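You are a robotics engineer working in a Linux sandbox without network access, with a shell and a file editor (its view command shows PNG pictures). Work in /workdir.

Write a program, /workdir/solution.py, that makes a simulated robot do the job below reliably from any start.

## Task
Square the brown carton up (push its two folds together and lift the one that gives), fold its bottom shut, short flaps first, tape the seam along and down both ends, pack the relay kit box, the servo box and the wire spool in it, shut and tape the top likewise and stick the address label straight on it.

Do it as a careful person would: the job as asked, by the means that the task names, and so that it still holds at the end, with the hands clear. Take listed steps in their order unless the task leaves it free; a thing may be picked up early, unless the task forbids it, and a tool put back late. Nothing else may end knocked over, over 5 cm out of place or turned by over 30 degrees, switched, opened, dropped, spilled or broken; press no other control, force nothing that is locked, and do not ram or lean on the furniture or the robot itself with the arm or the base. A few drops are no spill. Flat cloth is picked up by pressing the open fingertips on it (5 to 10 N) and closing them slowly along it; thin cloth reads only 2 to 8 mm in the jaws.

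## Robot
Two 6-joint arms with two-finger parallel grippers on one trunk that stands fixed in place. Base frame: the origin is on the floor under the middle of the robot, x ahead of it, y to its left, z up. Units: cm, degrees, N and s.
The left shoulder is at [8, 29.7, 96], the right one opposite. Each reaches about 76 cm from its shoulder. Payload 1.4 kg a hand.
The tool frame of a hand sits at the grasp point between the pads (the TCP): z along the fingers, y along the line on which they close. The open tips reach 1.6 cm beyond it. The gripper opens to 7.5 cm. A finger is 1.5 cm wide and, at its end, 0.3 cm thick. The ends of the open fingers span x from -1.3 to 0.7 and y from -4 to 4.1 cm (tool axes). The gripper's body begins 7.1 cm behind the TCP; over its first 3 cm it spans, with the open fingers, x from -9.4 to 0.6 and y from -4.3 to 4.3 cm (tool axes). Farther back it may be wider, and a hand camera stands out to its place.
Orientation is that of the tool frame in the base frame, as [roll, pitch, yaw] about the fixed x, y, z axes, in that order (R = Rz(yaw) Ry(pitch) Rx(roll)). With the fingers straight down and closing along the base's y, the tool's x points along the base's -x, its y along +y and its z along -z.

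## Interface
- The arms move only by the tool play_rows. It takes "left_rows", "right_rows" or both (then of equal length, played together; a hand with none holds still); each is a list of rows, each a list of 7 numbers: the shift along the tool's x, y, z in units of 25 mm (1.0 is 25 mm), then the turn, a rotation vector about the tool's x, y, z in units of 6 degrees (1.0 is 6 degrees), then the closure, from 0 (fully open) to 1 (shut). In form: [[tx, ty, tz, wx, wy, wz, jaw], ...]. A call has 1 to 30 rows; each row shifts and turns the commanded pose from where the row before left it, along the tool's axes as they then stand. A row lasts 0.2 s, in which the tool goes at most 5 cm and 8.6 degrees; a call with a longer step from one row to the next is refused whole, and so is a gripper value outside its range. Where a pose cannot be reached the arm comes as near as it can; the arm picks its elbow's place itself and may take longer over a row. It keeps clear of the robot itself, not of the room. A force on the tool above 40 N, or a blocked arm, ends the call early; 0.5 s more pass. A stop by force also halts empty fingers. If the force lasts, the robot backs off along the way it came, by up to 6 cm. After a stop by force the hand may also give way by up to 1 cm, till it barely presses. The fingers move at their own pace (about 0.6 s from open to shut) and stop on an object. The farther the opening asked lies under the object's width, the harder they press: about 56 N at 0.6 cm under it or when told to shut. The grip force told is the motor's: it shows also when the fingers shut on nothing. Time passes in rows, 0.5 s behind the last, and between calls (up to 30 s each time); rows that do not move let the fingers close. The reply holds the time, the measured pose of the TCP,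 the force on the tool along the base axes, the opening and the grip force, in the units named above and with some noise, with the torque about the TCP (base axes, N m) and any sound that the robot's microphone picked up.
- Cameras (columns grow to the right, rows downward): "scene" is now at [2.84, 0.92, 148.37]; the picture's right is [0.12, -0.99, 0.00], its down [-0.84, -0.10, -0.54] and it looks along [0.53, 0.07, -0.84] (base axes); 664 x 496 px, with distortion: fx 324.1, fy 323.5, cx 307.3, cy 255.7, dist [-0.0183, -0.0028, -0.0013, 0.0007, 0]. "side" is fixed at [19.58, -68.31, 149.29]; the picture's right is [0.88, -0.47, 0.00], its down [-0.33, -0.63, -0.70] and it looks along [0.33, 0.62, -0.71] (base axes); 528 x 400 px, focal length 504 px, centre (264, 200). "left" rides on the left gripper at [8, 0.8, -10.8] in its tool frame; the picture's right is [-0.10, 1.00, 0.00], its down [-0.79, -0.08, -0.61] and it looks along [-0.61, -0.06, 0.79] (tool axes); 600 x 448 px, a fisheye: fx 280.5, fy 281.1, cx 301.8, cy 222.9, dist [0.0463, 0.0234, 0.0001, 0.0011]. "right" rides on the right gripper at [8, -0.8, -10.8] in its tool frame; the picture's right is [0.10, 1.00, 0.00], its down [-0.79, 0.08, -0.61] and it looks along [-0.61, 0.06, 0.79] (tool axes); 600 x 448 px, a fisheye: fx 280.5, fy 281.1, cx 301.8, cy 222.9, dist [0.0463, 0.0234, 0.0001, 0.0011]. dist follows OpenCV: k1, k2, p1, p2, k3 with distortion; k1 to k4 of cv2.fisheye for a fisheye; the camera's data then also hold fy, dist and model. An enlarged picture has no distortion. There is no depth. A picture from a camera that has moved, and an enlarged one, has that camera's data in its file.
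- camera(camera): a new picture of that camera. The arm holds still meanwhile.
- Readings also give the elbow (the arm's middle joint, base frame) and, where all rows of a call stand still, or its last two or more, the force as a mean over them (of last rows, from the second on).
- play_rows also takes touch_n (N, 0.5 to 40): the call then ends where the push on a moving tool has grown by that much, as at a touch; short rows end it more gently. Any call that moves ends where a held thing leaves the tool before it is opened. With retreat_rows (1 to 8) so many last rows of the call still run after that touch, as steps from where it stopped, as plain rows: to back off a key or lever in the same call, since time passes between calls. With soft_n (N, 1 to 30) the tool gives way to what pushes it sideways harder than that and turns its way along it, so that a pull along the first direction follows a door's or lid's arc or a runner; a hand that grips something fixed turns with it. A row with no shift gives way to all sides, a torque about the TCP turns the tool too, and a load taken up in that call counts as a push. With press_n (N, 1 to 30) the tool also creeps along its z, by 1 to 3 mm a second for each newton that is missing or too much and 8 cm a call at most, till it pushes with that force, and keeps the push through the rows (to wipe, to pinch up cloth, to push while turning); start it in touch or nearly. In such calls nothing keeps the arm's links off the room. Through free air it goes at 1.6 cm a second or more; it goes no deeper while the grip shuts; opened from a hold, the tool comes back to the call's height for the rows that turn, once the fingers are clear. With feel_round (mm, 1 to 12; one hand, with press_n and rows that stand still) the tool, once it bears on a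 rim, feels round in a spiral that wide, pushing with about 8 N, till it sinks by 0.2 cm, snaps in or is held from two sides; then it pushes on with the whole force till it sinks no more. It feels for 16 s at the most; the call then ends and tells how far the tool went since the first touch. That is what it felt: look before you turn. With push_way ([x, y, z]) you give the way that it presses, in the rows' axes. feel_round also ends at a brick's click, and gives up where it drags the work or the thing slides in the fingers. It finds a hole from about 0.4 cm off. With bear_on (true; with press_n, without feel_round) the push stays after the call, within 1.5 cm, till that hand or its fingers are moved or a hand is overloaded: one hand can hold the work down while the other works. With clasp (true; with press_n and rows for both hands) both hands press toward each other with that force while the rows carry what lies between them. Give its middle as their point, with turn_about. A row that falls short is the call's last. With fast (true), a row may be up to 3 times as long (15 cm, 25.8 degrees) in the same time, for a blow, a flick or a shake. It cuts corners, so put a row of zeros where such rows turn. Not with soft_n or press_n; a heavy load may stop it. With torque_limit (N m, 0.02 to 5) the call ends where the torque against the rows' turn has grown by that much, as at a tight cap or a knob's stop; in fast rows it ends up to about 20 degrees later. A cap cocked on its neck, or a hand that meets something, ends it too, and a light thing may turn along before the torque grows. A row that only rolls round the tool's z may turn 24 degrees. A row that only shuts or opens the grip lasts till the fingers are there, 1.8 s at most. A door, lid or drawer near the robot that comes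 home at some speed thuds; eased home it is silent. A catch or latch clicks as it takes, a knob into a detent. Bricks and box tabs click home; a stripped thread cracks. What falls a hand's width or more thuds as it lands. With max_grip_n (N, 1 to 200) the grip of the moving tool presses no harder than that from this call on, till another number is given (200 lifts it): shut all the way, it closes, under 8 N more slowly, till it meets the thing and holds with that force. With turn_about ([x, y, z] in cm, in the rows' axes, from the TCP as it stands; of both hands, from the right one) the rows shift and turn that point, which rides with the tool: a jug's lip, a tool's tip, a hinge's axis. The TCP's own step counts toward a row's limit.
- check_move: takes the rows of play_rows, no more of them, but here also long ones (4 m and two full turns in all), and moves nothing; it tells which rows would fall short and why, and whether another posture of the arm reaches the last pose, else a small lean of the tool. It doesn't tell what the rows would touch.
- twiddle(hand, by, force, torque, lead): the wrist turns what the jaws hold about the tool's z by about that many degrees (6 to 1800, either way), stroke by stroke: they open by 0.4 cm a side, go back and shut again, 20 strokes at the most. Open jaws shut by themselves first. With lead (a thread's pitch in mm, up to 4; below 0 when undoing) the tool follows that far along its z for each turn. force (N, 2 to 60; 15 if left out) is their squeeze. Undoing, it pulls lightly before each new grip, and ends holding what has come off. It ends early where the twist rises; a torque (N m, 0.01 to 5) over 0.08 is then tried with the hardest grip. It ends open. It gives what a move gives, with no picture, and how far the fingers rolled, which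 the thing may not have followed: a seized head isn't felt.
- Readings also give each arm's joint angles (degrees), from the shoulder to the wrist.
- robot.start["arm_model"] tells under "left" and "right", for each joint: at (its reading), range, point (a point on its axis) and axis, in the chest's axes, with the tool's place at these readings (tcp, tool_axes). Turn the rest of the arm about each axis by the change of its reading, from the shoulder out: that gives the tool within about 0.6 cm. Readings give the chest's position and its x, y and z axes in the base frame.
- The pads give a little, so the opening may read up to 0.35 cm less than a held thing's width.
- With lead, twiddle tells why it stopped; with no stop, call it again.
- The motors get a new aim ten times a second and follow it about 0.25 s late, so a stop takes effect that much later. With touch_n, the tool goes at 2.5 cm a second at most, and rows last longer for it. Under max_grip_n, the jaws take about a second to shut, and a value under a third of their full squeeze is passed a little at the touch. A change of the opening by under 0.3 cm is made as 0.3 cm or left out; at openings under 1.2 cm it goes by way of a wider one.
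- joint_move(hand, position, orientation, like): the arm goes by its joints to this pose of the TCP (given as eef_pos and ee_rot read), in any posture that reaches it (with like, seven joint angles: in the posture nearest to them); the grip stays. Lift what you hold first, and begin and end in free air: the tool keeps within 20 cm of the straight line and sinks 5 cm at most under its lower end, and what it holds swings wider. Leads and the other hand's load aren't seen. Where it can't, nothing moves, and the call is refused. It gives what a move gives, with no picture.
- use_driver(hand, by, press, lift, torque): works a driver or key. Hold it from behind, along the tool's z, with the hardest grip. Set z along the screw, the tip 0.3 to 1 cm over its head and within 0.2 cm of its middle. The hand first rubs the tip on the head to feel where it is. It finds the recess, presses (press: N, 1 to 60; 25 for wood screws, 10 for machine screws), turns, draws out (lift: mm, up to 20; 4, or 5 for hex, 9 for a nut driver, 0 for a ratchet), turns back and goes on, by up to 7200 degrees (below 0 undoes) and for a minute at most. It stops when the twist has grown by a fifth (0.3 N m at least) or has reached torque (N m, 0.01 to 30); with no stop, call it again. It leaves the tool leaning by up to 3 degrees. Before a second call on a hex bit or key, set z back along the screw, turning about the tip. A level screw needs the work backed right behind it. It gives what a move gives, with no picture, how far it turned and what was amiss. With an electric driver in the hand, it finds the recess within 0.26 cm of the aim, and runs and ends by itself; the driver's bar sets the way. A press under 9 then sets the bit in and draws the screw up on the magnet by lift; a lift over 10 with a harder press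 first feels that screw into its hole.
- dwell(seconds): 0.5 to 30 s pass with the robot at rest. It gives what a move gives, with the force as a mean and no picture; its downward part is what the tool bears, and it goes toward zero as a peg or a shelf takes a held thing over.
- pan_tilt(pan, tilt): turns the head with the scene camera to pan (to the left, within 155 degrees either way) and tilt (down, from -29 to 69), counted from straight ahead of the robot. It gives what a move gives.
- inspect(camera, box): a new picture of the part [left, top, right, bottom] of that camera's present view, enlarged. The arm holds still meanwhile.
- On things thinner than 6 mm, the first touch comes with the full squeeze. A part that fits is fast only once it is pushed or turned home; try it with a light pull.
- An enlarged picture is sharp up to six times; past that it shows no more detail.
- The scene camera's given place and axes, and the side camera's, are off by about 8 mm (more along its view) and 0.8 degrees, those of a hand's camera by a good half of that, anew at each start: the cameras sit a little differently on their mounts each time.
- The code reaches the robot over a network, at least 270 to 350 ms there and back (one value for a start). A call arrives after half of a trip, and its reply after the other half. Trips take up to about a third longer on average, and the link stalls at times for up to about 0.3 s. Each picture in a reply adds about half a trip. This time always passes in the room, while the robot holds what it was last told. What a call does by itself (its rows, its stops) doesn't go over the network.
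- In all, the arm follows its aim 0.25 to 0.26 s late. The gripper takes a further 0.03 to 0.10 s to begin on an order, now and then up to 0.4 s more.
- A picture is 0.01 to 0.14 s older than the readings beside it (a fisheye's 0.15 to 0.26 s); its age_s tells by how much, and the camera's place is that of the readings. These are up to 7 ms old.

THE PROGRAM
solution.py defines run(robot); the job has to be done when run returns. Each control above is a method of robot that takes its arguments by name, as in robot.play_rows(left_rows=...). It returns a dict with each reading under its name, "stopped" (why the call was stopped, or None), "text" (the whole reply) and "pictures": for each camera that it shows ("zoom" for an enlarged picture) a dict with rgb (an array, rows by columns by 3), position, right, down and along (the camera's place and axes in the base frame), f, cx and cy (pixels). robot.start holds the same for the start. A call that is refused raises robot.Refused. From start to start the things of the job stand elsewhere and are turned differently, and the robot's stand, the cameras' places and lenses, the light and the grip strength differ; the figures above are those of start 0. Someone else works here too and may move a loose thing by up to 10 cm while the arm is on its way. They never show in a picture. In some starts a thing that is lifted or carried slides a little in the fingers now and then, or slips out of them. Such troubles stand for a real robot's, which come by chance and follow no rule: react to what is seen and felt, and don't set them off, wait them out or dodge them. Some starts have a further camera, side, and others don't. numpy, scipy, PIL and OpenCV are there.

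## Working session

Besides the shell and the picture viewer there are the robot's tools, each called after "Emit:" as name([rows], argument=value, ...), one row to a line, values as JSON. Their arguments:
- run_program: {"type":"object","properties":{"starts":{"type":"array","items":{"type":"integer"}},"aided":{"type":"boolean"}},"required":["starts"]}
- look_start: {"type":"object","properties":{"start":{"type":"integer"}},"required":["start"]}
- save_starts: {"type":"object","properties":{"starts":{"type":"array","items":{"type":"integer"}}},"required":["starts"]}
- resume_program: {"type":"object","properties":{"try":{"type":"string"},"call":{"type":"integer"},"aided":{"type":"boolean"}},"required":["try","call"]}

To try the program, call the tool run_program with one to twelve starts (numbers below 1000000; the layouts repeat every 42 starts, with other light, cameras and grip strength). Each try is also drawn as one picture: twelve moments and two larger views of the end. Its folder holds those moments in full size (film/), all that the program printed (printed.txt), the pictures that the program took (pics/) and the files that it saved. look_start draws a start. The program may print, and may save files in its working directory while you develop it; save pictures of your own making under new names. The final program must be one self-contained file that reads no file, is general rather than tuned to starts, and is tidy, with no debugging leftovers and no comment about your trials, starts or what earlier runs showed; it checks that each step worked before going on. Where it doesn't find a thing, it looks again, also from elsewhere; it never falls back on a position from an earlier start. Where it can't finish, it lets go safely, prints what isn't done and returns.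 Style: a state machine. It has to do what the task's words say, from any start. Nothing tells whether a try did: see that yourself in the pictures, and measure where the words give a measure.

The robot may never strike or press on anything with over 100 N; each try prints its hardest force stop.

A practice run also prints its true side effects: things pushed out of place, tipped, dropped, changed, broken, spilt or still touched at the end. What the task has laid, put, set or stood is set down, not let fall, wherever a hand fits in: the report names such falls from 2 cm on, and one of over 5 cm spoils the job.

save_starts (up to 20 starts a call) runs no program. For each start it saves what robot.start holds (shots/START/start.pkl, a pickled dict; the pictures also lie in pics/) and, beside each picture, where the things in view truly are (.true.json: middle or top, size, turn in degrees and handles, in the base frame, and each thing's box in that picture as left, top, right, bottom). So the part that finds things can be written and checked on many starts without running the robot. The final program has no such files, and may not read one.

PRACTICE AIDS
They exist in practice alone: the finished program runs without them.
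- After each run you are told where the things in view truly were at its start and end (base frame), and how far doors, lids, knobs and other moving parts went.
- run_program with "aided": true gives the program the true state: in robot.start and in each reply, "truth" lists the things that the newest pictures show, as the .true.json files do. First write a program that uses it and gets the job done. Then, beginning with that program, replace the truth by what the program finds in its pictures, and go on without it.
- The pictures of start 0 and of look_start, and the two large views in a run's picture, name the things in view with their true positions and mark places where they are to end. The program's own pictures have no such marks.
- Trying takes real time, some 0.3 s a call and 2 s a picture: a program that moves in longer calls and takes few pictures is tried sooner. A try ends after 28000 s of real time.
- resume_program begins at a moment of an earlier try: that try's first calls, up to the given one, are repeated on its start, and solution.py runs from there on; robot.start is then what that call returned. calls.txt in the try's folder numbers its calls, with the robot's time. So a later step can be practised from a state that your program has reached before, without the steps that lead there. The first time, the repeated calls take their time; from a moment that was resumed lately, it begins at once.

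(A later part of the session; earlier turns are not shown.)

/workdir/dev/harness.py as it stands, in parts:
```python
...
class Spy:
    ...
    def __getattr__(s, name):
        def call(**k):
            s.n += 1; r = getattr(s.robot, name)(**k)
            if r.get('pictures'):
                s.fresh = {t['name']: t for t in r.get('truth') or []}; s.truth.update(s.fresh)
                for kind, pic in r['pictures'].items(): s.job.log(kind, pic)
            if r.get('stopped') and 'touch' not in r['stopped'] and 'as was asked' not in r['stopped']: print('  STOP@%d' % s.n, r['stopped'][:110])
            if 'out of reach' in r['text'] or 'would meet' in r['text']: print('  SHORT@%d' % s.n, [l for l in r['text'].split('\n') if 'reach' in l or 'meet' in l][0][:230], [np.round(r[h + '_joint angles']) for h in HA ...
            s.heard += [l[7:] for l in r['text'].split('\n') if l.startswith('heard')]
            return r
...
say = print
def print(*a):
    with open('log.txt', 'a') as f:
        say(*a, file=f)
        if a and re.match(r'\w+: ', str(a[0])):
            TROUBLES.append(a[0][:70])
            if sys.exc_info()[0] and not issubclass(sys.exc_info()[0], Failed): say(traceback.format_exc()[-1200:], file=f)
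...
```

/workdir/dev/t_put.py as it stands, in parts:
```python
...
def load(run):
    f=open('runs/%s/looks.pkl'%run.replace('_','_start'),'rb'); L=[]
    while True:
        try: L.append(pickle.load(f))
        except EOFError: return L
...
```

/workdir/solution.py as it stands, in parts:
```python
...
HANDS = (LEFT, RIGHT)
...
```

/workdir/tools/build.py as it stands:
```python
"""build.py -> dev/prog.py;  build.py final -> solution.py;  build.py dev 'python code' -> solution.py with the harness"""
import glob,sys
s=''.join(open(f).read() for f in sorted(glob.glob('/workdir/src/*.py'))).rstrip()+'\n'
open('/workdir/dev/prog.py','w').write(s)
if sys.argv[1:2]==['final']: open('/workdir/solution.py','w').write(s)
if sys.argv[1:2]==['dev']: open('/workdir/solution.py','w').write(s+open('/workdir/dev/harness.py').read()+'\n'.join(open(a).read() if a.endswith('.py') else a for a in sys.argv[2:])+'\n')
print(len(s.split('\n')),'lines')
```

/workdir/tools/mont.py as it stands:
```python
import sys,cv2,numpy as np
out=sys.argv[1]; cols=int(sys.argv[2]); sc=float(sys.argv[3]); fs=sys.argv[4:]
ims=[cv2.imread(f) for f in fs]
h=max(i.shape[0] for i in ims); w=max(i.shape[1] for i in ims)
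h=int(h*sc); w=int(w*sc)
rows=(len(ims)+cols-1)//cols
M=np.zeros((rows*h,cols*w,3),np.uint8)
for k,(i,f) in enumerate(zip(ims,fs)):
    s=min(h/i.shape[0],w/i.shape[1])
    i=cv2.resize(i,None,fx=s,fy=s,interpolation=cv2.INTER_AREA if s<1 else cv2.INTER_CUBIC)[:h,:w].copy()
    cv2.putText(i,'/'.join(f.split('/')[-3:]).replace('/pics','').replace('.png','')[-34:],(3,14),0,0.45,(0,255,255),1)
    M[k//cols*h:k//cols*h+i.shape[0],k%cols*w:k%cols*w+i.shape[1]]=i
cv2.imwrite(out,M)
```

```bash
cd /workdir; for s in 1 10 44 55 87 89 130 132; do echo "##### $s"; grep -v "^12 \|^6 " runs/065_start$s/sq.txt | sed -E "s/'left': //; s/'right': //; s/, 'share'//" | awk '{ if ($0 ~ /^==|^no|^failed/) print; else { sub(/\(None, [^)]*\)/,""); print } }' | sed -E 's/\(([0-9.]+|None), [^()]*\) \(([0-9.]+|None), [^()]*\)/th \1 \2/' | cut -c1-95; done 2>&1 | head -120
```

```text
##### 1
== {(33, 0), (8, 0, 0.3): 0.7} score 0.7 lean [30, 40]
14 shr 0.6 zL 0.11 zR 1.43 tilt 29 7 w 0.00 F 13 11 Fz 5 -4 th 2.0 2.0 
19 shr 1.0 zL 0.14 zR 1.58 tilt 29 7 w 0.00 F 15 16 Fz 5 -3 th 2.0 2.0 
24 shr 1.3 zL 0.18 zR 1.73 tilt 29 8 w 0.00 F 19 18 Fz 5 -3 th 2.0 2.0 
29 shr 1.7 zL 0.24 zR 1.85 tilt 30 9 w 0.00 F 21 22 Fz 5 -1 th 7.2 7.2 
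off shr -0.5 zL -0.04 zR 0.50 tilt 28 6 w 0.00 F 2 -0 Fz 6 2 th 2.0 2.0 
no plan {(33, 0), (33, 1.0, 0.05): 0.9}
no plan {(33, 0), (-4, 0, 0.3): 0.7}
no plan {(33, 0), (33, 0, 0.52): 0.9}
##### 10
== {(33, 0), (8, 0, 0.3): 0.7} score 1.8 lean [30, 10]
14 shr 0.5 zL 0.67 zR 1.09 tilt 30 7 w 0.00 F 15 14 Fz 16 -4 th 2.0 2.0 
19 shr 7.6 zL 1.73 zR 2.33 tilt 36 22 w 0.00 F 3 1 Fz 4 0 th 2.0 2.0 
24 shr 10.1 zL 2.67 zR 2.84 tilt 39 25 w 0.00 F 1 2 Fz 4 -2 th 2.0 2.0 
29 shr 12.3 zL 3.38 zR 3.48 tilt 41 29 w 0.00 F -1 0 Fz 1 -0 th 2.0 2.0 
33 shr 14.0 zL 4.04 zR 4.01 tilt 43 33 w 0.00 F 1 1 Fz -3 0 th 2.0 2.0 
37 shr 15.7 zL 4.79 zR 4.60 tilt 46 36 w 0.00 F 0 0 Fz -3 1 th 2.0 2.0 
wait shr 15.8 zL 4.86 zR 4.62 tilt 46 36 w 0.00 F 1 0 Fz -2 0 th 2.0 2.0 
off shr 1.0 zL 0.70 zR 0.54 tilt 32 9 w 0.00 F -2 1 Fz 6 3 th 2.0 2.0 
== {(33, 0), (33, 1.0, 0.05): 0.9} score 0.8 lean [30, 10]
14 shr 0.4 zL 0.73 zR 1.05 tilt 30 32 w 0.90 F 17 12 Fz 12 -3 th 2.0 2.0 
19 shr 0.6 zL 0.82 zR 1.17 tilt 31 32 w 0.87 F 16 18 Fz 8 -2 th 2.0 2.1 
24 shr 9.3 zL 3.41 zR 4.61 tilt 42 47 w 1.00 F 1 -1 Fz 0 3 th 2.0 2.0 
29 shr 11.4 zL 4.39 zR 5.50 tilt 45 51 w 1.00 F 1 0 Fz -2 2 th 2.0 2.0 
33 shr 12.7 zL 5.17 zR 6.26 tilt 48 53 w 1.00 F 1 1 Fz -3 1 th 2.0 2.0 
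37 shr 14.3 zL 6.12 zR 7.03 tilt 50 56 w 1.00 F 0 -1 Fz -4 2 th 2.0 2.0 
wait shr 14.4 zL 6.16 zR 7.08 tilt 50 56 w 1.00 F 0 -1 Fz -3 1 th 2.0 2.0 
off shr 0.7 zL 0.75 zR 0.60 tilt 32 33 w 1.00 F -3 -3 Fz 5 3 th 2.0 2.0 
== {(33, 0), (-4, 0, 0.3): 0.7} score -0.1 lean [10, 10]
14 shr 0.4 zL 0.08 zR 0.76 tilt 33 -3 w 0.00 F 10 10 Fz 6 -5 th 2.0 2.0 
19 shr 0.6 zL 0.14 zR 0.87 tilt 33 -3 w 0.00 F 13 13 Fz 4 -3 th 2.0 2.0 
24 shr 0.8 zL 0.19 zR 0.87 tilt 33 -2 w 0.00 F 16 19 Fz 3 -3 th 2.0 2.0 
29 shr 1.0 zL 0.19 zR 0.95 tilt 33 -2 w 0.00 F 19 25 Fz 6 -4 th 2.0 2.0 
33 shr 0.1 zL 0.08 zR 0.93 tilt 33 -4 w 0.00 F 5 4 Fz 2 -0 th 2.0 2.0 stopped in row 4 (right h
off shr -0.2 zL -0.03 zR 0.17 tilt 32 -3 w 0.00 F 3 -0 Fz 10 2 th 2.0 2.0 
== {(33, 0), (33, 0, 0.52): 0.9} score 0.1 lean [10, 10]
14 shr 0.4 zL 0.11 zR 1.92 tilt 33 32 w 0.00 F 13 10 Fz 5 -4 th 2.0 2.0 
19 shr 0.6 zL 0.16 zR 2.12 tilt 33 33 w 0.00 F 16 14 Fz 4 -2 th 2.0 2.0 
24 shr 0.9 zL 0.18 zR 2.16 tilt 33 33 w 0.00 F 21 20 Fz 5 1 th 2.0 2.0 
29 shr 1.1 zL 0.23 zR 2.21 tilt 33 33 w 0.00 F 25 26 Fz 6 -2 th 2.0 2.0 
33 shr 1.3 zL 0.30 zR 2.28 tilt 34 33 w 0.00 F 27 27 Fz 4 -1 th 2.0 2.0 
37 shr 1.5 zL 0.33 zR 2.27 tilt 34 34 w 0.00 F 30 30 Fz 6 0 th 2.0 2.0 
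wait shr 1.8 zL 0.39 zR 2.43 tilt 34 34 w 0.00 F 28 31 Fz 2 -1 th 2.0 2.0 
off shr -0.3 zL 0.04 zR 1.29 tilt 32 32 w 0.00 F -0 -3 Fz 4 2 th 2.0 2.0 
##### 44
== {(33, 0), (33, 1.0, 0.05): 0.9} score 1.4 lean [10, 40]
14 shr 6.0 zL 0.98 zR 2.14 tilt 38 34 w 0.95 F -1 1 Fz 0 -6 th 2.0 2.0 
19 shr 8.4 zL 1.64 zR 2.68 tilt 41 37 w 0.95 F -0 -0 Fz -1 -0 th 2.0 2.0 
24 shr 10.7 zL 2.53 zR 3.28 tilt 44 41 w 0.95 F 3 1 Fz 3 1 th 2.0 2.0 
29 shr 12.9 zL 3.22 zR 3.90 tilt 47 45 w 0.95 F 2 1 Fz 2 0 th 2.0 2.0 
33 shr 14.6 zL 3.67 zR 4.34 tilt 49 48 w 0.95 F -1 -0 Fz -0 -2 th 2.0 2.0 
37 shr 16.1 zL 4.29 zR 4.93 tilt 51 51 w 0.95 F 0 1 Fz -0 -1 th 2.0 2.0 
wait shr 16.2 zL 4.35 zR 4.94 tilt 51 51 w 0.95 F -0 1 Fz -1 -2 th 2.0 2.0 
off shr 1.1 zL 0.70 zR 0.75 tilt 36 25 w 0.95 F -5 -1 Fz 4 2 th 2.0 2.0 
== {(33, 0), (-4, 0, 0.3): 0.7} score 0.8 lean [30, 10]
14 shr 0.6 zL 0.04 zR 0.83 tilt 29 -4 w 0.00 F 9 11 Fz 3 -4 th 2.0 2.0 
19 shr 1.0 zL 0.08 zR 0.93 tilt 29 -3 w 0.00 F 14 17 Fz 2 -1 th 2.0 2.0 
24 shr 1.3 zL 0.11 zR 0.96 tilt 29 -3 w 0.00 F 15 19 Fz 2 -2 th 2.0 2.0 
29 shr 1.7 zL 0.13 zR 1.02 tilt 29 -2 w 0.00 F 19 24 Fz 3 -2 th 2.0 2.0 
33 shr 0.5 zL 0.07 zR 1.21 tilt 28 -4 w 0.00 F 6 4 Fz 3 1 th 2.0 2.0 stopped in row 4 (right ha
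off shr -0.2 zL -0.12 zR 0.21 tilt 28 -4 w 0.00 F 5 1 Fz 9 3 th 2.0 2.0 
== {(33, 0), (33, 0, 0.52): 0.9} score 1.3 lean [30, 40]
14 shr 0.6 zL 0.40 zR 2.12 tilt 29 24 w 0.00 F 13 11 Fz 8 -4 th 2.0 2.0 
19 shr 0.9 zL 0.43 zR 2.10 tilt 30 25 w 0.00 F 17 16 Fz 10 -1 th 2.0 2.0 
24 shr 1.3 zL 0.48 zR 2.14 tilt 30 25 w 0.00 F 21 19 Fz 7 -2 th 2.0 2.0 
29 shr 1.6 zL 0.54 zR 2.24 tilt 30 25 w 0.00 F 22 22 Fz 8 0 th 2.0 2.0 
33 shr 1.9 zL 0.63 zR 2.31 tilt 30 26 w 0.00 F 27 26 Fz 6 -3 th 2.0 2.0 
37 shr 16.0 zL 4.58 zR 5.55 tilt 49 51 w 0.00 F 1 1 Fz 2 0 th 2.0 2.0 
wait shr 16.0 zL 4.60 zR 5.55 tilt 49 51 w 0.00 F 0 1 Fz 1 -0 th 2.0 2.0 
off shr 0.8 zL 0.77 zR 1.26 tilt 31 25 w 0.00 F -2 -2 Fz 5 3 th 2.0 2.0 
== {(33, 0), (8, 0, 0.3): 0.7} score 0.9 lean [20, 10]
14 shr 0.6 zL 0.01 zR 1.25 tilt 31 8 w 0.00 F 9 12 Fz 4 -3 th 2.0 2.0 
19 shr 0.9 zL 0.04 zR 1.41 tilt 31 9 w 0.00 F 13 15 Fz 6 -2 th 2.0 2.0 
24 shr 1.3 zL 0.07 zR 1.65 tilt 31 9 w 0.00 F 16 20 Fz 5 -0 th 2.0 2.0 
29 shr 1.7 zL 0.09 zR 1.75 tilt 31 10 w 0.00 F 20 23 Fz 7 0 th 6.7 7.0 
off shr -0.4 zL -0.11 zR 0.69 tilt 30 8 w 0.00 F 5 0 Fz 9 3 th 2.0 2.0 
##### 55
== {(33, 0), (33, 1.0, 0.05): 0.9} score 0.3 lean [0, 30]
14 shr 0.1 zL 0.07 zR -0.03 tilt 33 26 w 0.97 F 7 5 Fz 3 8 th 2.0 2.0 
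off shr -0.7 zL -0.03 zR 0.07 tilt 33 26 w 1.01 F 2 -3 Fz 2 3 th 2.0 2.0 
== {(33, 0), (-4, 0, 0.3): 0.7} score 1.8 lean [0, 10]
14 shr 0.5 zL 0.05 zR 0.94 tilt 33 -3 w 0.00 F 6 13 Fz 4 -4 th 2.0 2.0 
19 shr 0.8 zL 0.05 zR 0.97 tilt 33 -3 w 0.00 F 9 17 Fz 5 -2 th 2.0 2.0 
24 shr 1.0 zL 0.08 zR 0.92 tilt 33 -2 w 0.00 F 19 20 Fz 6 -1 th 2.0 2.0 
29 shr 1.2 zL 0.12 zR 0.90 tilt 33 -2 w 0.00 F 18 22 Fz 6 -1 th 2.0 2.0 
33 shr 1.4 zL 0.17 zR 0.94 tilt 33 -1 w 0.00 F 25 25 Fz 5 -3 th 2.0 2.0 
37 shr 0.2 zL 0.03 zR 0.96 tilt 32 -3 w 0.00 F 4 7 Fz 4 -1 th 2.0 2.0 
wait shr 0.2 zL 0.03 zR 0.98 tilt 32 -3 w 0.00 F 5 5 Fz 3 -2 th 2.0 2.0 
off shr -10.4 zL -0.29 zR 2.89 tilt 29 -25 w 0.00 F -12 -2 Fz 6 3 th 2.0 2.0 
== {(33, 0), (33, 0, 0.52): 0.9} score 0.7 lean [0, 40]
14 shr 0.6 zL 0.04 zR 1.56 tilt 33 25 w 0.00 F 8 12 Fz 4 -4 th 2.0 2.0 
19 shr 0.9 zL 0.11 zR 1.67 tilt 34 25 w 0.00 F 15 13 Fz 3 -2 th 2.0 2.0 
24 shr 1.3 zL 0.13 zR 1.76 tilt 34 26 w 0.00 F 21 18 Fz 4 2 th 2.0 2.0 
29 shr 1.5 zL 0.22 zR 1.73 tilt 34 26 w 0.00 F 24 20 Fz 1 2 th 2.0 2.0 
33 shr 1.8 zL 0.24 zR 1.87 tilt 34 27 w 0.00 F 26 24 Fz 2 3 th 7.5 7.6 
off shr -0.3 zL -0.09 zR 0.99 tilt 33 25 w 0.00 F -0 -1 Fz 5 6 th 2.0 2.0 
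no plan {(33, 0), (8, 0, 0.3): 0.7}
##### 87
== {(33, 0), (-4, 0, 0.3): 0.7} score 1.9 lean [10, 10]
14 shr 0.5 zL -0.05 zR 0.78 tilt 33 -3 w 0.00 F 12 11 Fz 3 -4 th 2.0 2.0 
19 shr 0.8 zL 0.00 zR 1.05 tilt 33 -3 w 0.00 F 12 17 Fz 4 -2 th 2.0 2.0 
24 shr 1.0 zL 0.01 zR 1.07 tilt 33 -2 w 0.00 F 14 19 Fz 6 -3 th 2.0 2.0 
29 shr 1.2 zL 0.03 zR 1.12 tilt 33 -2 w 0.00 F 18 23 Fz 5 -3 th 2.0 2.0 
33 shr 1.4 zL 0.03 zR 1.15 tilt 33 -2 w 0.00 F 22 25 Fz 4 -2 th 2.0 2.0 
37 shr 0.2 zL -0.01 zR 1.12 tilt 32 -3 w 0.00 F 6 3 Fz 2 -1 th 2.0 2.0 stopped in row 4 (right 
off shr -0.1 zL -0.12 zR 0.22 tilt 32 -3 w 0.00 F 4 0 Fz 8 3 th 2.0 2.0 
== {(33, 0), (33, 0, 0.52): 0.9} score 1.7 lean [10, 10]
14 shr 0.5 zL 0.13 zR 1.94 tilt 33 31 w 0.00 F 13 13 Fz 7 -4 th 2.0 2.0 
19 shr 0.7 zL 0.16 zR 2.20 tilt 33 32 w 0.00 F 16 16 Fz 7 -2 th 2.0 2.0 
24 shr 0.9 zL 0.18 zR 2.19 tilt 33 32 w 0.00 F 19 20 Fz 7 0 th 2.0 2.0 
29 shr 1.2 zL 0.22 zR 2.25 tilt 33 32 w 0.00 F 23 22 Fz 8 1 th 2.0 2.0 
33 shr 1.4 zL 0.24 zR 2.32 tilt 34 32 w 0.00 F 27 27 Fz 9 -1 th 2.0 2.0 
37 shr 0.2 zL 0.15 zR 2.03 tilt 33 31 w 0.00 F 7 5 Fz 4 -1 th 2.0 2.0 stopped in row 4 (right h
off shr -0.1 zL 0.05 zR 1.30 tilt 33 32 w 0.00 F 4 2 Fz 7 3 th 2.1 2.1 
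== {(33, 0), (8, 0, 0.3): 0.7} score 1.9 lean [10, 10]
14 shr 0.5 zL -0.02 zR 1.25 tilt 33 8 w 0.00 F 9 13 Fz 3 -4 th 2.0 2.0 
19 shr 0.7 zL -0.01 zR 1.43 tilt 33 9 w 0.00 F 13 16 Fz 4 -3 th 2.0 2.0 
24 shr 1.0 zL 0.03 zR 1.41 tilt 33 9 w 0.00 F 15 20 Fz 4 -2 th 2.0 2.0 
29 shr 1.3 zL 0.06 zR 1.54 tilt 33 9 w 0.00 F 19 25 Fz 4 0 th 2.0 2.0 
```

```bash
cd /workdir && python3 - <<'E'
import re
for s in (1,10,44,55,87,89,130,132):
    t=open('runs/065_start%d/sq.txt'%s).read()
    for blk in t.split('== ')[1:]:
        L=blk.split('\n'); head=re.sub(r"'\w+': ",'',L[0]); res='flat'
        z6=[l for l in L if l.startswith('6 ')][0].split()
        for l in L[1:]:
            m=re.match(r'(\w+) shr (\S+) zL (\S+) zR (\S+) tilt (\S+) (\S+) w \S+ F (\S+) (\S+) Fz \S+ \S+ \((\S+),',l)
            if not m or m[1]=='off': continue
            if float(m[2])>4: res='SLIP at '+m[1]; break
            if m[9]!='None' and float(m[9])>3: res='OPEN F%s/%s'%(m[7],m[8]); break
            if int(m[8])>10: res='flat F%s/%s'%(m[7],m[8])
        print(s,head,'z6',z6[4],z6[6],res)
E
python3 - <<'E'
import pickle
f=open('/workdir/runs/064_start1/looks.pkl','rb')
L=[pickle.load(f) for _ in range(6)]
for k,v in L[5][9].items():
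    if 'carton' in k: print(k, {a:b for a,b in v.items() if a not in('name','box')})
E
```

```text
1 {(33, 0), (8, 0, 0.3), 0.7} score 0.7 lean [30, 40] z6 0.04 0.61 OPEN F21/22
10 {(33, 0), (8, 0, 0.3), 0.7} score 1.8 lean [30, 10] z6 0.59 0.33 SLIP at 19
10 {(33, 0), (33, 1.0, 0.05), 0.9} score 0.8 lean [30, 10] z6 0.63 0.23 SLIP at 24
10 {(33, 0), (-4, 0, 0.3), 0.7} score -0.1 lean [10, 10] z6 0.06 0.03 flat F19/25
10 {(33, 0), (33, 0, 0.52), 0.9} score 0.1 lean [10, 10] z6 0.01 1.09 flat F28/31
44 {(33, 0), (33, 1.0, 0.05), 0.9} score 1.4 lean [10, 40] z6 0.51 0.41 SLIP at 14
44 {(33, 0), (-4, 0, 0.3), 0.7} score 0.8 lean [30, 10] z6 -0.03 0.19 flat F19/24
44 {(33, 0), (33, 0, 0.52), 0.9} score 1.3 lean [30, 40] z6 0.31 1.23 SLIP at 37
44 {(33, 0), (8, 0, 0.3), 0.7} score 0.9 lean [20, 10] z6 -0.02 0.41 OPEN F20/23
55 {(33, 0), (33, 1.0, 0.05), 0.9} score 0.3 lean [0, 30] z6 0.01 -0.03 flat
55 {(33, 0), (-4, 0, 0.3), 0.7} score 1.8 lean [0, 10] z6 -0.03 0.25 flat F25/25
55 {(33, 0), (33, 0, 0.52), 0.9} score 0.7 lean [0, 40] z6 -0.02 0.74 OPEN F26/24
87 {(33, 0), (-4, 0, 0.3), 0.7} score 1.9 lean [10, 10] z6 -0.10 0.08 flat F22/25
87 {(33, 0), (33, 0, 0.52), 0.9} score 1.7 lean [10, 10] z6 0.07 0.96 flat F27/27
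87 {(33, 0), (8, 0, 0.3), 0.7} score 1.9 lean [10, 10] z6 -0.05 0.28 flat F19/25
87 {(33, 0), (33, 1.0, 0.05), 0.9} score 1.9 lean [10, 10] z6 -0.09 0.18 OPEN F14/15
89 {(33, 0), (-4, 0, 0.3), 0.7} score 1.9 lean [20, 10] z6 0.03 0.43 OPEN F16/23
89 {(33, 0), (33, 0, 0.52), 0.9} score 1.2 lean [30, 40] z6 0.05 0.65 OPEN F23/21
130 {(33, 0), (33, 0, 0.52), 0.9} score 2.0 lean [10, 10] z6 0.47 0.89 flat F29/32
130 {(33, 0), (8, 0, 0.3), 0.7} score 2.0 lean [10, 10] z6 0.00 0.57 OPEN F17/20
130 {(33, 0), (33, 1.0, 0.05), 0.9} score 2.0 lean [10, 10] z6 0.04 0.20 OPEN F18/14
130 {(33, 0), (-4, 0, 0.3), 0.7} score 1.9 lean [0, 10] z6 0.06 0.21 flat F18/23
132 {(33, 0), (33, 0, 0.52), 0.9} score 0.7 lean [40, 40] z6 2.15 0.74 SLIP at 14
brown carton {'centre': [53.6, -8.0, 74.2], 'size': [21.0, 10.1, 0.4], 'yaw': -108.0, 'tilt': 0, 'foot_top_z': [74.0, 74.3]}
brown carton inside {'top': [49.4, -6.6, 81.8], 'size': [19.8, 13.8], 'yaw': -108.0}
brown carton left wall {'centre': [54.5, -5.1, 74.8], 'moves': 'turns', 'axis': [-0.95, 0.3, 0.0], 'pivot': [52.3, -12.2, 74.9], 'now': 2.0, 'shut_open': [90.0, 0.0]}
brown carton back wall {'centre': [49.1, -22.2, 75.1], 'moves': 'turns', 'axis': [-0.95, 0.3, 0.0], 'pivot': [45.9, -32.3, 74.9], 'now': 178.0, 'shut_open': [90.0, 0.0]}
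brown carton right wall {'centre': [48.1, -25.1, 74.4], 'moves': 'turns', 'axis': [-0.95, 0.3, 0.0], 'pivot': [50.4, -18.0, 74.3], 'now': 2.0, 'shut_open': [90.0, 0.0]}
brown carton left bottom flap {'centre': [46.4, -2.5, 74.8], 'handles': [[42.9, -3.9, 74.9]], 'moves': 'turns', 'axis': [-0.3, -0.95, 0.03], 'pivot': [50.1, -3.7, 74.8], 'now': 0.0, 'shut_open': [90.0, 0.0]}
brown carton front bottom flap {'centre': [45.2, -5.3, 74.2], 'handles': [[43.4, -1.1, 74.2]], 'moves': 'turns', 'axis': [0.3, 0.95, 0.0], 'pivot': [48.8, -6.4, 74.2], 'now': 0.0, 'shut_open': [90.0, 0.0]}
brown carton back top flap {'centre': [57.5, -25.0, 75.1], 'handles': [[60.4, -25.9, 75.1]], 'moves': 'turns', 'axis': [0.3, 0.95, 0.0], 'pivot': [53.9, -23.8, 75.1], 'now': 0.0, 'shut_open': [90.0, 0.0]}
brown carton right bottom flap {'centre': [40.1, -22.5, 74.4], 'handles': [[37.9, -19.3, 74.4]], 'moves': 'turns', 'axis': [0.3, 0.95, -0.03], 'pivot': [43.7, -23.7, 74.4], 'now': -0.0, 'shut_open': [90.0, 0.0]}
brown carton back bottom flap {'centre': [40.6, -19.5, 75.1], 'handles': [[36.7, -21.9, 75.1]], 'moves': 'turns', 'axis': [-0.3, -0.95, 0.0], 'pivot': [44.2, -20.7, 75.1], 'now': 0.0, 'shut_open': [90.0, 0.0]}
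brown carton left top flap {'centre': [62.6, -7.7, 74.8], 'handles': [[65.5, -8.6, 74.8]], 'moves': 'turns', 'axis': [0.3, 0.95, -0.03], 'pivot': [59.0, -6.5, 74.8], 'now': 0.0, 'shut_open': [90.0, 0.0]}
brown carton front top flap {'centre': [62.1, -10.7, 74.2], 'handles': [[64.9, -11.6, 74.2]], 'moves': 'turns', 'axis': [-0.3, -0.95, 0.0], 'pivot': [58.4, -9.5, 74.2], 'now': 0.0, 'shut_open': [90.0, 0.0]}
```

```bash
cd /workdir && ls runs/065_start130/pics | head -60 | tr '\n' ' '; python3 dev/looks.py 065_130 | head -40
```

```text
000_left.json 000_left.png 000_right.json 000_right.png 000_scene.json 000_scene.png 000_side.json 000_side.png 005_scene.json 005_scene.png 007_scene.json 007_scene.png 009_scene.json 009_scene.png 011_scene.json 011_scene.png 012_zoom.json 012_zoom.png 015_zoom.json 015_zoom.png 018_right.json 018_right.png 033_scene.json 033_scene.png 034_zoom.json 034_zoom.png 055_scene.json 055_scene.png 056_zoom.json 056_zoom.png 061_zoom.json 061_zoom.png 063_zoom.json 063_zoom.png 065_zoom.json 065_zoom.png 068_zoom.json 068_zoom.png 070_zoom.json 070_zoom.png 072_zoom.json 072_zoom.png 076_zoom.json 076_zoom.png 079_zoom.json 079_zoom.png 088_zoom.json 088_zoom.png 105_zoom.json 105_zoom.png 110_zoom.json 110_zoom.png 112_zoom.json 112_zoom.png 114_zoom.json 114_zoom.png 118_zoom.json 118_zoom.png 124_zoom.json 124_zoom.png 065_130 0:survey@4W 1:survey@6W 2:survey@8W 3:survey@10W 4:survey@11 5:park_gun@13 6:park_gun@15H 7:park_gun@26W 8:park_gun@27 9:square_up@43W 10:square_up@44 11:square_up@48 12:square_up@50 13:square_up@52 14:square_up@54 15:square_up@56 16:square_up@58 17:square_up@60 18:square_up@63 19:square_up@70 20:square_up@84 21:square_up@88 22:square_up@90 23:square_up@92 24:square_up@95 25:square_up@100 26:square_up@114 27:square_up@118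 28:square_up@120 29:square_up@123 30:square_up@128 31:square_up@142 32:square_up@146 33:square_up@148 34:square_up@150 35:square_up@152 36:square_up@154 37:square_up@157 38:square_up@162
```

```bash
cd /workdir && python3 tools/mont.py view/m.png 2 1.2 runs/065_start130/pics/056_zoom.png runs/065_start130/pics/061_zoom.png runs/065_start130/pics/110_zoom.png runs/065_start130/pics/112_zoom.png; python3 -c "
from PIL import Image; print(Image.open('/workdir/view/m.png').size)"
```

```text
(1592, 1194)
```

View /workdir/view/m.png

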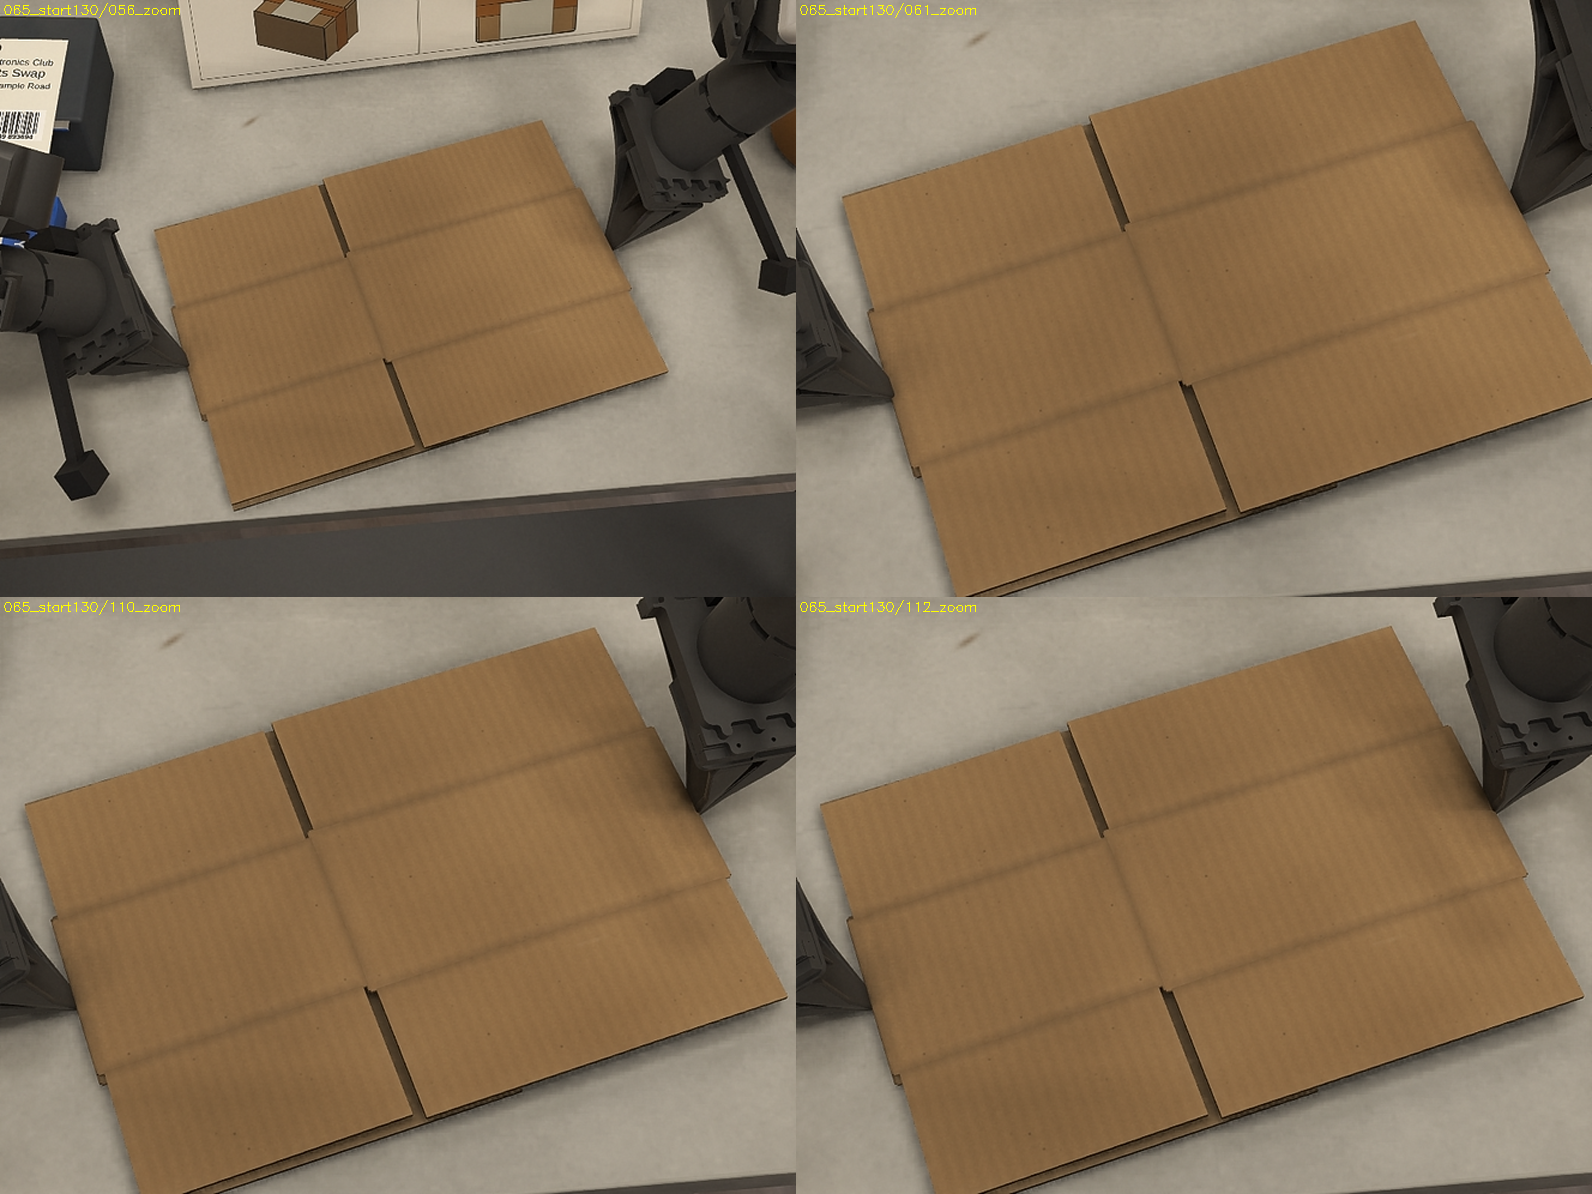

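```bash
cd /workdir && python3 - <<'E'
import cv2,numpy as np
a=cv2.imread('runs/065_start130/pics/110_zoom.png'); print(a.shape)
c=[a[150:310,0:140],a[340:496,50:190],a[90:250,190:330],a[290:450,280:420],a[70:230,500:640],a[190:350,524:664]]
c=[cv2.resize(cv2.resize(x,(140,160)),None,fx=3.6,fy=3.6,interpolation=cv2.INTER_CUBIC) for x in c]
cv2.imwrite('view/m.png',np.vstack([np.hstack(c[:3]),np.hstack(c[3:])]))
E
```

```text
(498, 664, 3)
```

View /workdir/view/m.png

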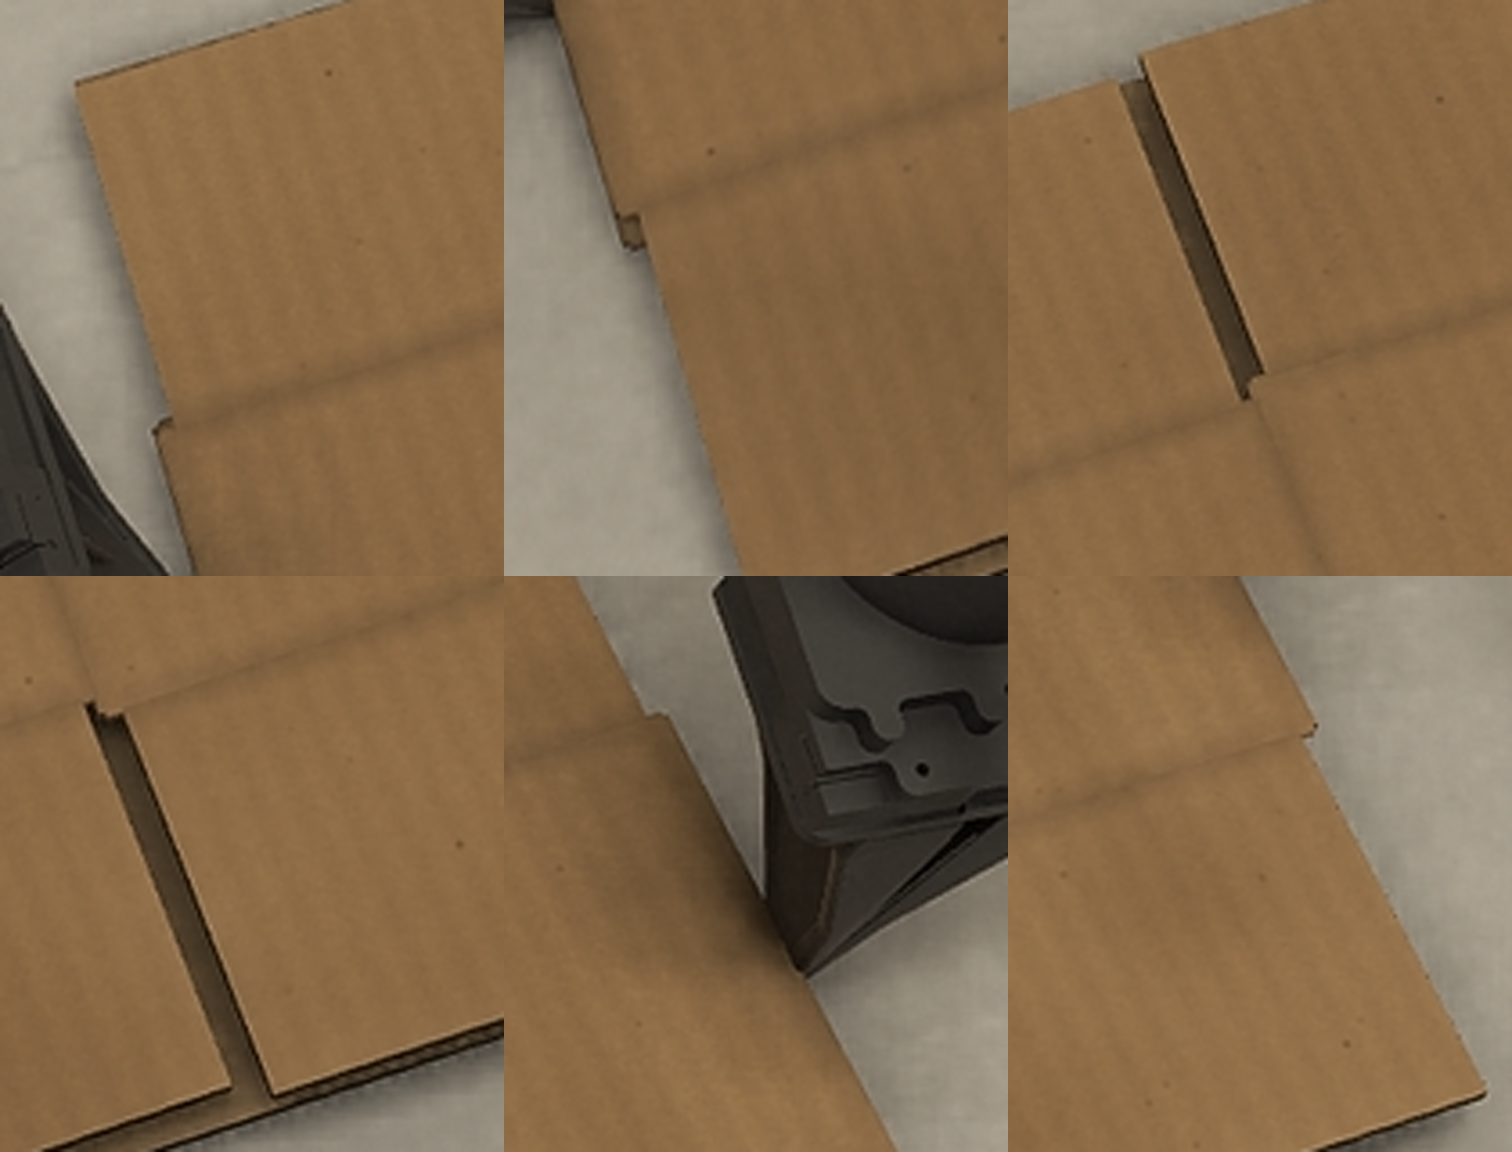

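```bash
cd /workdir && cut -c1-150 runs/065_start132/sq.txt | head; cat runs/065_start132/log.txt | cut -c1-260; sed -n 30,75p runs/065_start132/calls.txt | cut -c1-220; grep -A6 "33, 1.0" runs/065_start87/sq.txt runs/065_start130/sq.txt | cut -c1-170;  cat runs/065_start89/log.txt | cut -c1-260
```

```text
== {'left': (33, 0), 'right': (33, 0, 0.52), 'share': 0.9} score 0.7 lean [40, 40]
6 shr 0.0 zL 2.15 zR 0.74 tilt 30 28 w 0.00 F 2 2 Fz 4 -3 (2.0, 0, 74.3, None) None 
12 shr 3.6 zL 3.62 zR 1.33 tilt 34 32 w 0.00 F 3 -1 Fz 2 1 (2.0, 0, 74.3, None) None 
14 shr 5.0 zL 4.09 zR 2.58 tilt 36 34 w 0.00 F -2 -1 Fz -3 -4 (2.0, 0, 74.3, None) (2.0, 0, 74.3, None) 
19 shr 7.6 zL 5.41 zR 3.15 tilt 39 38 w 0.00 F -0 -2 Fz -3 2 (2.0, 0, 74.3, None) (2.0, 0, 74.3, None) 
24 shr 10.2 zL 6.95 zR 3.87 tilt 43 41 w 0.00 F 1 1 Fz -1 2 (2.0, 0, 74.3, None) (2.0, 0, 74.3, None) 
29 shr 12.7 zL 8.56 zR 4.65 tilt 47 44 w 0.00 F 1 -0 Fz -4 2 (2.0, 0, 74.3, None) (2.0, 0, 74.3, None) 
33 shr 14.4 zL 9.89 zR 5.35 tilt 50 47 w 0.00 F -4 1 Fz -5 0 (2.0, 0, 74.3, None) (2.0, 0, 74.3, None) 
37 shr 16.2 zL 11.19 zR 6.11 tilt 53 49 w 0.00 F 0 -1 Fz -5 0 (2.0, 0, 74.3, None) (2.0, 0, 74.3, None) 
wait shr 16.3 zL 11.33 zR 6.11 tilt 53 49 w 0.00 F 0 1 Fz -4 1 (2.0, 0, 74.3, None) (2.0, 0, 74.3, None) 
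survey @1 t=1
  see [ 40.3 -19.7 -85.2] t90 c2 f[0 0 0 0 0 0 0 0] off [-0.5 -0.3 -0.6]
park_gun @12 t=20
  close gun [-0.2  0.4]
square_up @28 t=55
  see [ 39.6 -15.2 -92.1] t90 c2 f[0 0 0 0 0 0 0 0] off [-0.7  4.5 -6.9]
square_up: experiment over
end square_up @68 t=126 real=146 cpu=10
30 63.6 s play_rows
31 65.5 s play_rows
32 66.9 s play_rows
33 70.0 s play_rows
34 72.8 s play_rows
35 75.7 s play_rows
36 78.2 s play_rows
37 79.4 s play_rows
38 80.7 s play_rows
39 81.9 s play_rows
40 83.2 s play_rows
41 84.5 s play_rows
42 86.2 s pan_tilt
43 86.6 s camera
44 87.2 s inspect
45 89.1 s play_rows
46 90.8 s play_rows
47 92.4 s play_rows
48 92.8 s inspect
49 94.8 s play_rows
50 95.1 s inspect
51 97.0 s play_rows
52 97.4 s inspect
53 99.2 s play_rows
54 99.6 s inspect
55 101.5 s play_rows
56 101.9 s inspect
57 103.8 s play_rows
58 104.2 s inspect
59 110.2 s dwell
60 110.6 s inspect
61 113.0 s play_rows
62 114.7 s play_rows
63 115.0 s inspect
64 116.9 s play_rows
65 122.5 s play_rows
66 123.6 s joint_move
67 123.9 s inspect
68 126.1 s play_rows
69 129.4 s pan_tilt
runs/065_start87/sq.txt:== {'left': (33, 0), 'right': (33, 1.0, 0.05), 'share': 0.9} score 1.9 lean [10, 10]
runs/065_start87/sq.txt-6 shr 0.0 zL -0.09 zR 0.18 tilt 32 31 w 0.95 F 6 4 Fz 6 -0 (2.0, 0, 74.6, None) None 
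runs/065_start87/sq.txt-12 shr 0.3 zL -0.03 zR 0.18 tilt 33 31 w 0.93 F 10 9 Fz 4 -1 (2.0, 0, 74.6, None) None 
runs/065_start87/sq.txt-14 shr 0.5 zL 0.00 zR 1.09 tilt 33 32 w 0.90 F 13 11 Fz 4 -4 (2.0, 1, 75.0, None) (2.0, 1, 75.0, None) 
runs/065_start87/sq.txt-19 shr 0.7 zL -0.01 zR 1.20 tilt 33 32 w 0.88 F 14 15 Fz 6 -3 (6.3, 1, 74.6, None) (6.3, 1, 74.6, None) 
runs/065_start87/sq.txt-off shr -0.5 zL -0.14 zR 0.47 tilt 32 31 w 1.00 F -0 -1 Fz 6 3 (4.3, 1, 74.6, None) (4.3, 1, 74.6, None) 
--
runs/065_start130/sq.txt:== {'left': (33, 0), 'right': (33, 1.0, 0.05), 'share': 0.9} score 2.0 lean [10, 10]
runs/065_start130/sq.txt-6 shr 0.0 zL 0.04 zR 0.20 tilt 33 31 w 0.97 F 6 -0 Fz 8 2 (2.0, 1, 74.6, None) None 
runs/065_start130/sq.txt-12 shr 0.4 zL 0.11 zR 0.16 tilt 33 32 w 0.92 F 15 12 Fz 5 -2 (2.0, 0, 74.6, None) None 
runs/065_start130/sq.txt-14 shr 0.4 zL 0.13 zR 1.05 tilt 33 32 w 0.92 F 12 13 Fz 5 -4 (2.0, 1, 74.9, None) (2.0, 1, 74.9, None) 
runs/065_start130/sq.txt-19 shr 0.8 zL 0.21 zR 1.24 tilt 33 32 w 0.89 F 18 14 Fz 2 1 (6.1, 1, 74.6, None) (6.3, 0, 74.6, None) 
runs/065_start130/sq.txt-off shr -0.5 zL 0.02 zR 0.31 tilt 33 32 w 1.00 F 2 -3 Fz 2 2 (3.1, 0, 74.3, None) (3.1, 0, 74.3, None) 
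runs/065_start130/sq.txt-== {'left': (33, 0), 'right': (-4, 0, 0.3), 'share': 0.7} score 1.9 lean [0, 10]
survey @1 t=1
  see [ 47.4 -19.1 -81.9] t90 c2 f[0 0 0 0 0 0 0 0] off [-0.4 -0.2 -0.9]
park_gun @12 t=20
  close gun [-1.3  0. ]
square_up @31 t=57
  see [ 47.5 -18.5 -82.5] t90 c2 f[0 0 0 0 0 0 0 0] off [ 0.   0.7 -0.6]
  see [ 50.2 -15.1 -99. ] t90 c2 f[0 0 0 0 0 0 0 0] off [  2.7   3.4 -16.5]
square_up: experiment over
end square_up @96 t=168 real=204 cpu=12
```

```bash
cd /workdir && python3 dev/looks.py 065_132; ls runs/065_start132/film; python3 tools/mont.py view/m.png 2 1 runs/065_start132/pics/0[45]*zoom.png
```

```text
065_132 0:survey@4W 1:survey@6W 2:survey@8W 3:survey@10W 4:survey@11 5:park_gun@13 6:park_gun@15H 7:park_gun@26W 8:park_gun@27 9:square_up@43W 10:square_up@44 11:square_up@48 12:square_up@50 13:square_up@52 14:square_up@54 15:square_up@56 16:square_up@58 17:square_up@60 18:square_up@63 19:square_up@67
00_0s.png
01_7s.png
02_12s.png
03_28s.png
04_39s.png
05_52s.png
06_62s.png
07_73s.png
08_83s.png
09_99s.png
10_117s.png
11_130s.png
```

View /workdir/view/m.png

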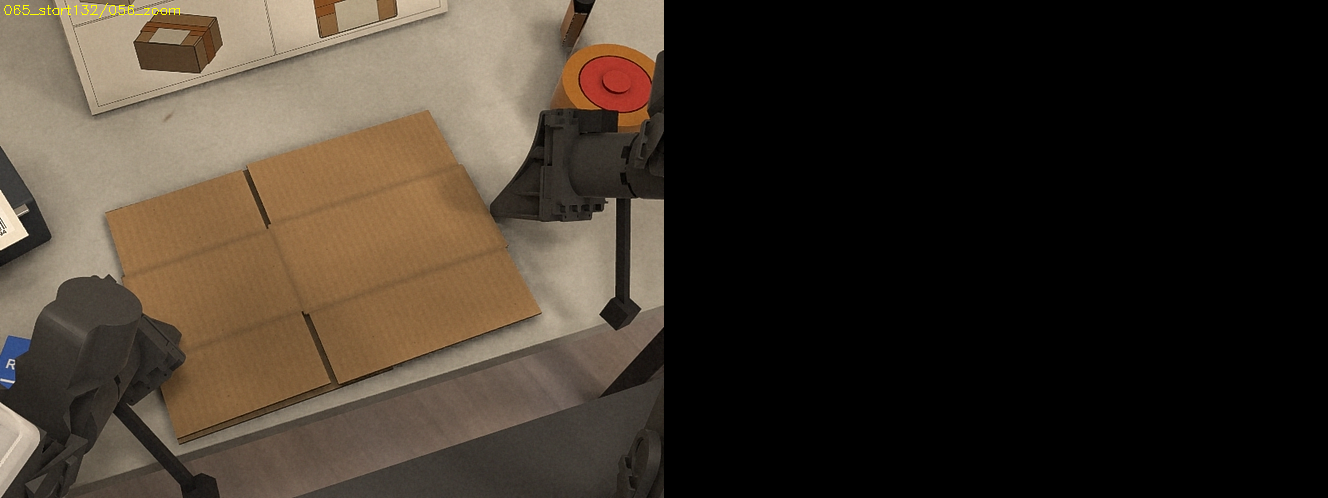

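```bash
cd /workdir && cp solution.py /tmp/sol065.py && python3 - <<'E'
s=open('/workdir/dev/harness.py').read()
s=s.replace("""            if r.get('pictures'):
                s.fresh""","""            if 'left_eef_pos' in r:
                with open('text.txt', 'a') as f: say('@%d %s' % (s.n, name), {a: b for a, b in k.items() if 'rows' not in a}, *['%s m%s aim%s F%s w%.1f' % (h[0], np.array(r[h + '_eef_pos']), s.job.arms.aim[h][0], np.array(r[h + '_force']), r[h + '_grip_width']) for h in HANDS], r['stopped'] or '', *re.findall('heard:.*', r['text']), file=f)
            if r.get('pictures'):
                s.fresh""")
open('/workdir/dev/harness.py','w').write(s)
E
python3 tools/build.py dev dev/x_sq.py 'VARIANTS=VARIANTS[3:]'; cat runs/065_start132/calls.txt | sed -n 27,31p
```

```text
2373 lines
27 54.6 s inspect
28 55.9 s play_rows
29 61.7 s play_rows
30 63.6 s play_rows
31 65.5 s play_rows
```

Emit:
resume_program(try="065_start132", call=28, aided=true)

```text
start 132: the program ran to its end; ended at 132 s after 42 calls; force stops 0; side effects: none; picture: runs/066_start132/film.png
truly, at the start (base frame, cm): brown carton middle [39.8, -11.9, 74.2], turned -85.0 degrees; relay kit box middle [35.6, 9.4, 75.5], turned -119.0 degrees; brown carton inside top [35.4, -12.2, 81.8], turned -85.0 degrees; servo box middle [33.6, 20.0, 75.7], turned -40.0 degrees; wire spool middle [49.1, 29.8, 75.6], turned 53.0 degrees; address label middle [51.0, 12.8, 81.5], turned -74.0 degrees; brown carton left bottom flap middle [31.1, -9.6, 74.8], turned to 0.0 degrees (shut 90.0, open 0.0); brown carton front bottom flap middle [31.0, -12.6, 74.2], turned to 0.0 degrees (shut 90.0, open 0.0); brown carton left wall middle [39.6, -8.9, 74.8], turned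 to 2.0 degrees (shut 90.0, open 0.0); brown carton back bottom flap middle [32.2, -27.5, 75.1], turned to 0.0 degrees (shut 90.0, open 0.0); brown carton left top flap middle [48.0, -8.2, 74.8], turned to 0.0 degrees (shut 90.0, open 0.0); label feeder middle [53.5, 13.5, 77.7], turned -74.0 degrees; brown carton back wall middle [41.0, -26.8, 75.1], turned to 178.0 degrees (shut 90.0, open 0.0); brown carton right bottom flap middle [32.8, -30.5, 74.4], turned to -0.0 degrees (shut 90.0, open 0.0); brown carton front top flap middle [48.7, -11.1, 74.2], turned to 0.0 degrees (shut 90.0, open 0.0); brown carton right wall middle [41.3, -29.8, 74.4], turned to 2.0 degrees (shut 90.0, open 0.0)
truly, at the end (base frame, cm): brown carton middle [40.5, -7.2, 74.2], turned -93.0 degrees; relay kit box middle [35.6, 9.4, 75.5], turned -119.0 degrees; brown carton inside top [36.1, -7.0, 81.8], turned -93.0 degrees; servo box middle [33.6, 20.0, 75.7], turned -40.0 degrees; wire spool middle [49.1, 29.8, 75.6], turned 53.0 degrees; address label middle [51.0, 12.8, 81.5], turned -74.0 degrees
truly, parts that move: brown carton left bottom flap turns from 90 (shut) to 0 (open) degrees: 0 at the start, 0 to 0 on the way, 0 at the end; brown carton front bottom flap turns from 90 (shut) to 0 (open) degrees: 0 at the start, 0 to 0 on the way, 0 at the end; brown carton left wall turns from 90 (shut) to 0 (open) degrees: 2 at the start, 2 to 2 on the way, 2 at the end; brown carton back bottom flap turns from 90 (shut) to 0 (open) degrees: 0 at the start, 0 to 0 on the way, 0 at the end; brown carton left top flap turns from 90 (shut) to 0 (open) degrees: 0 at the start, 0 to 0 on the way, 0 at the end; brown carton back wall turns from 90 (shut) to 0 (open) degrees: 178 at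 the start, 178 to 178 on the way, 178 at the end; brown carton right bottom flap turns from 90 (shut) to 0 (open) degrees: -0 at the start, -0 to -0 on the way, -0 at the end; brown carton front top flap turns from 90 (shut) to 0 (open) degrees: 0 at the start, 0 to 0 on the way, 0 at the end
end square_up False ['square_up: experiment over']
```

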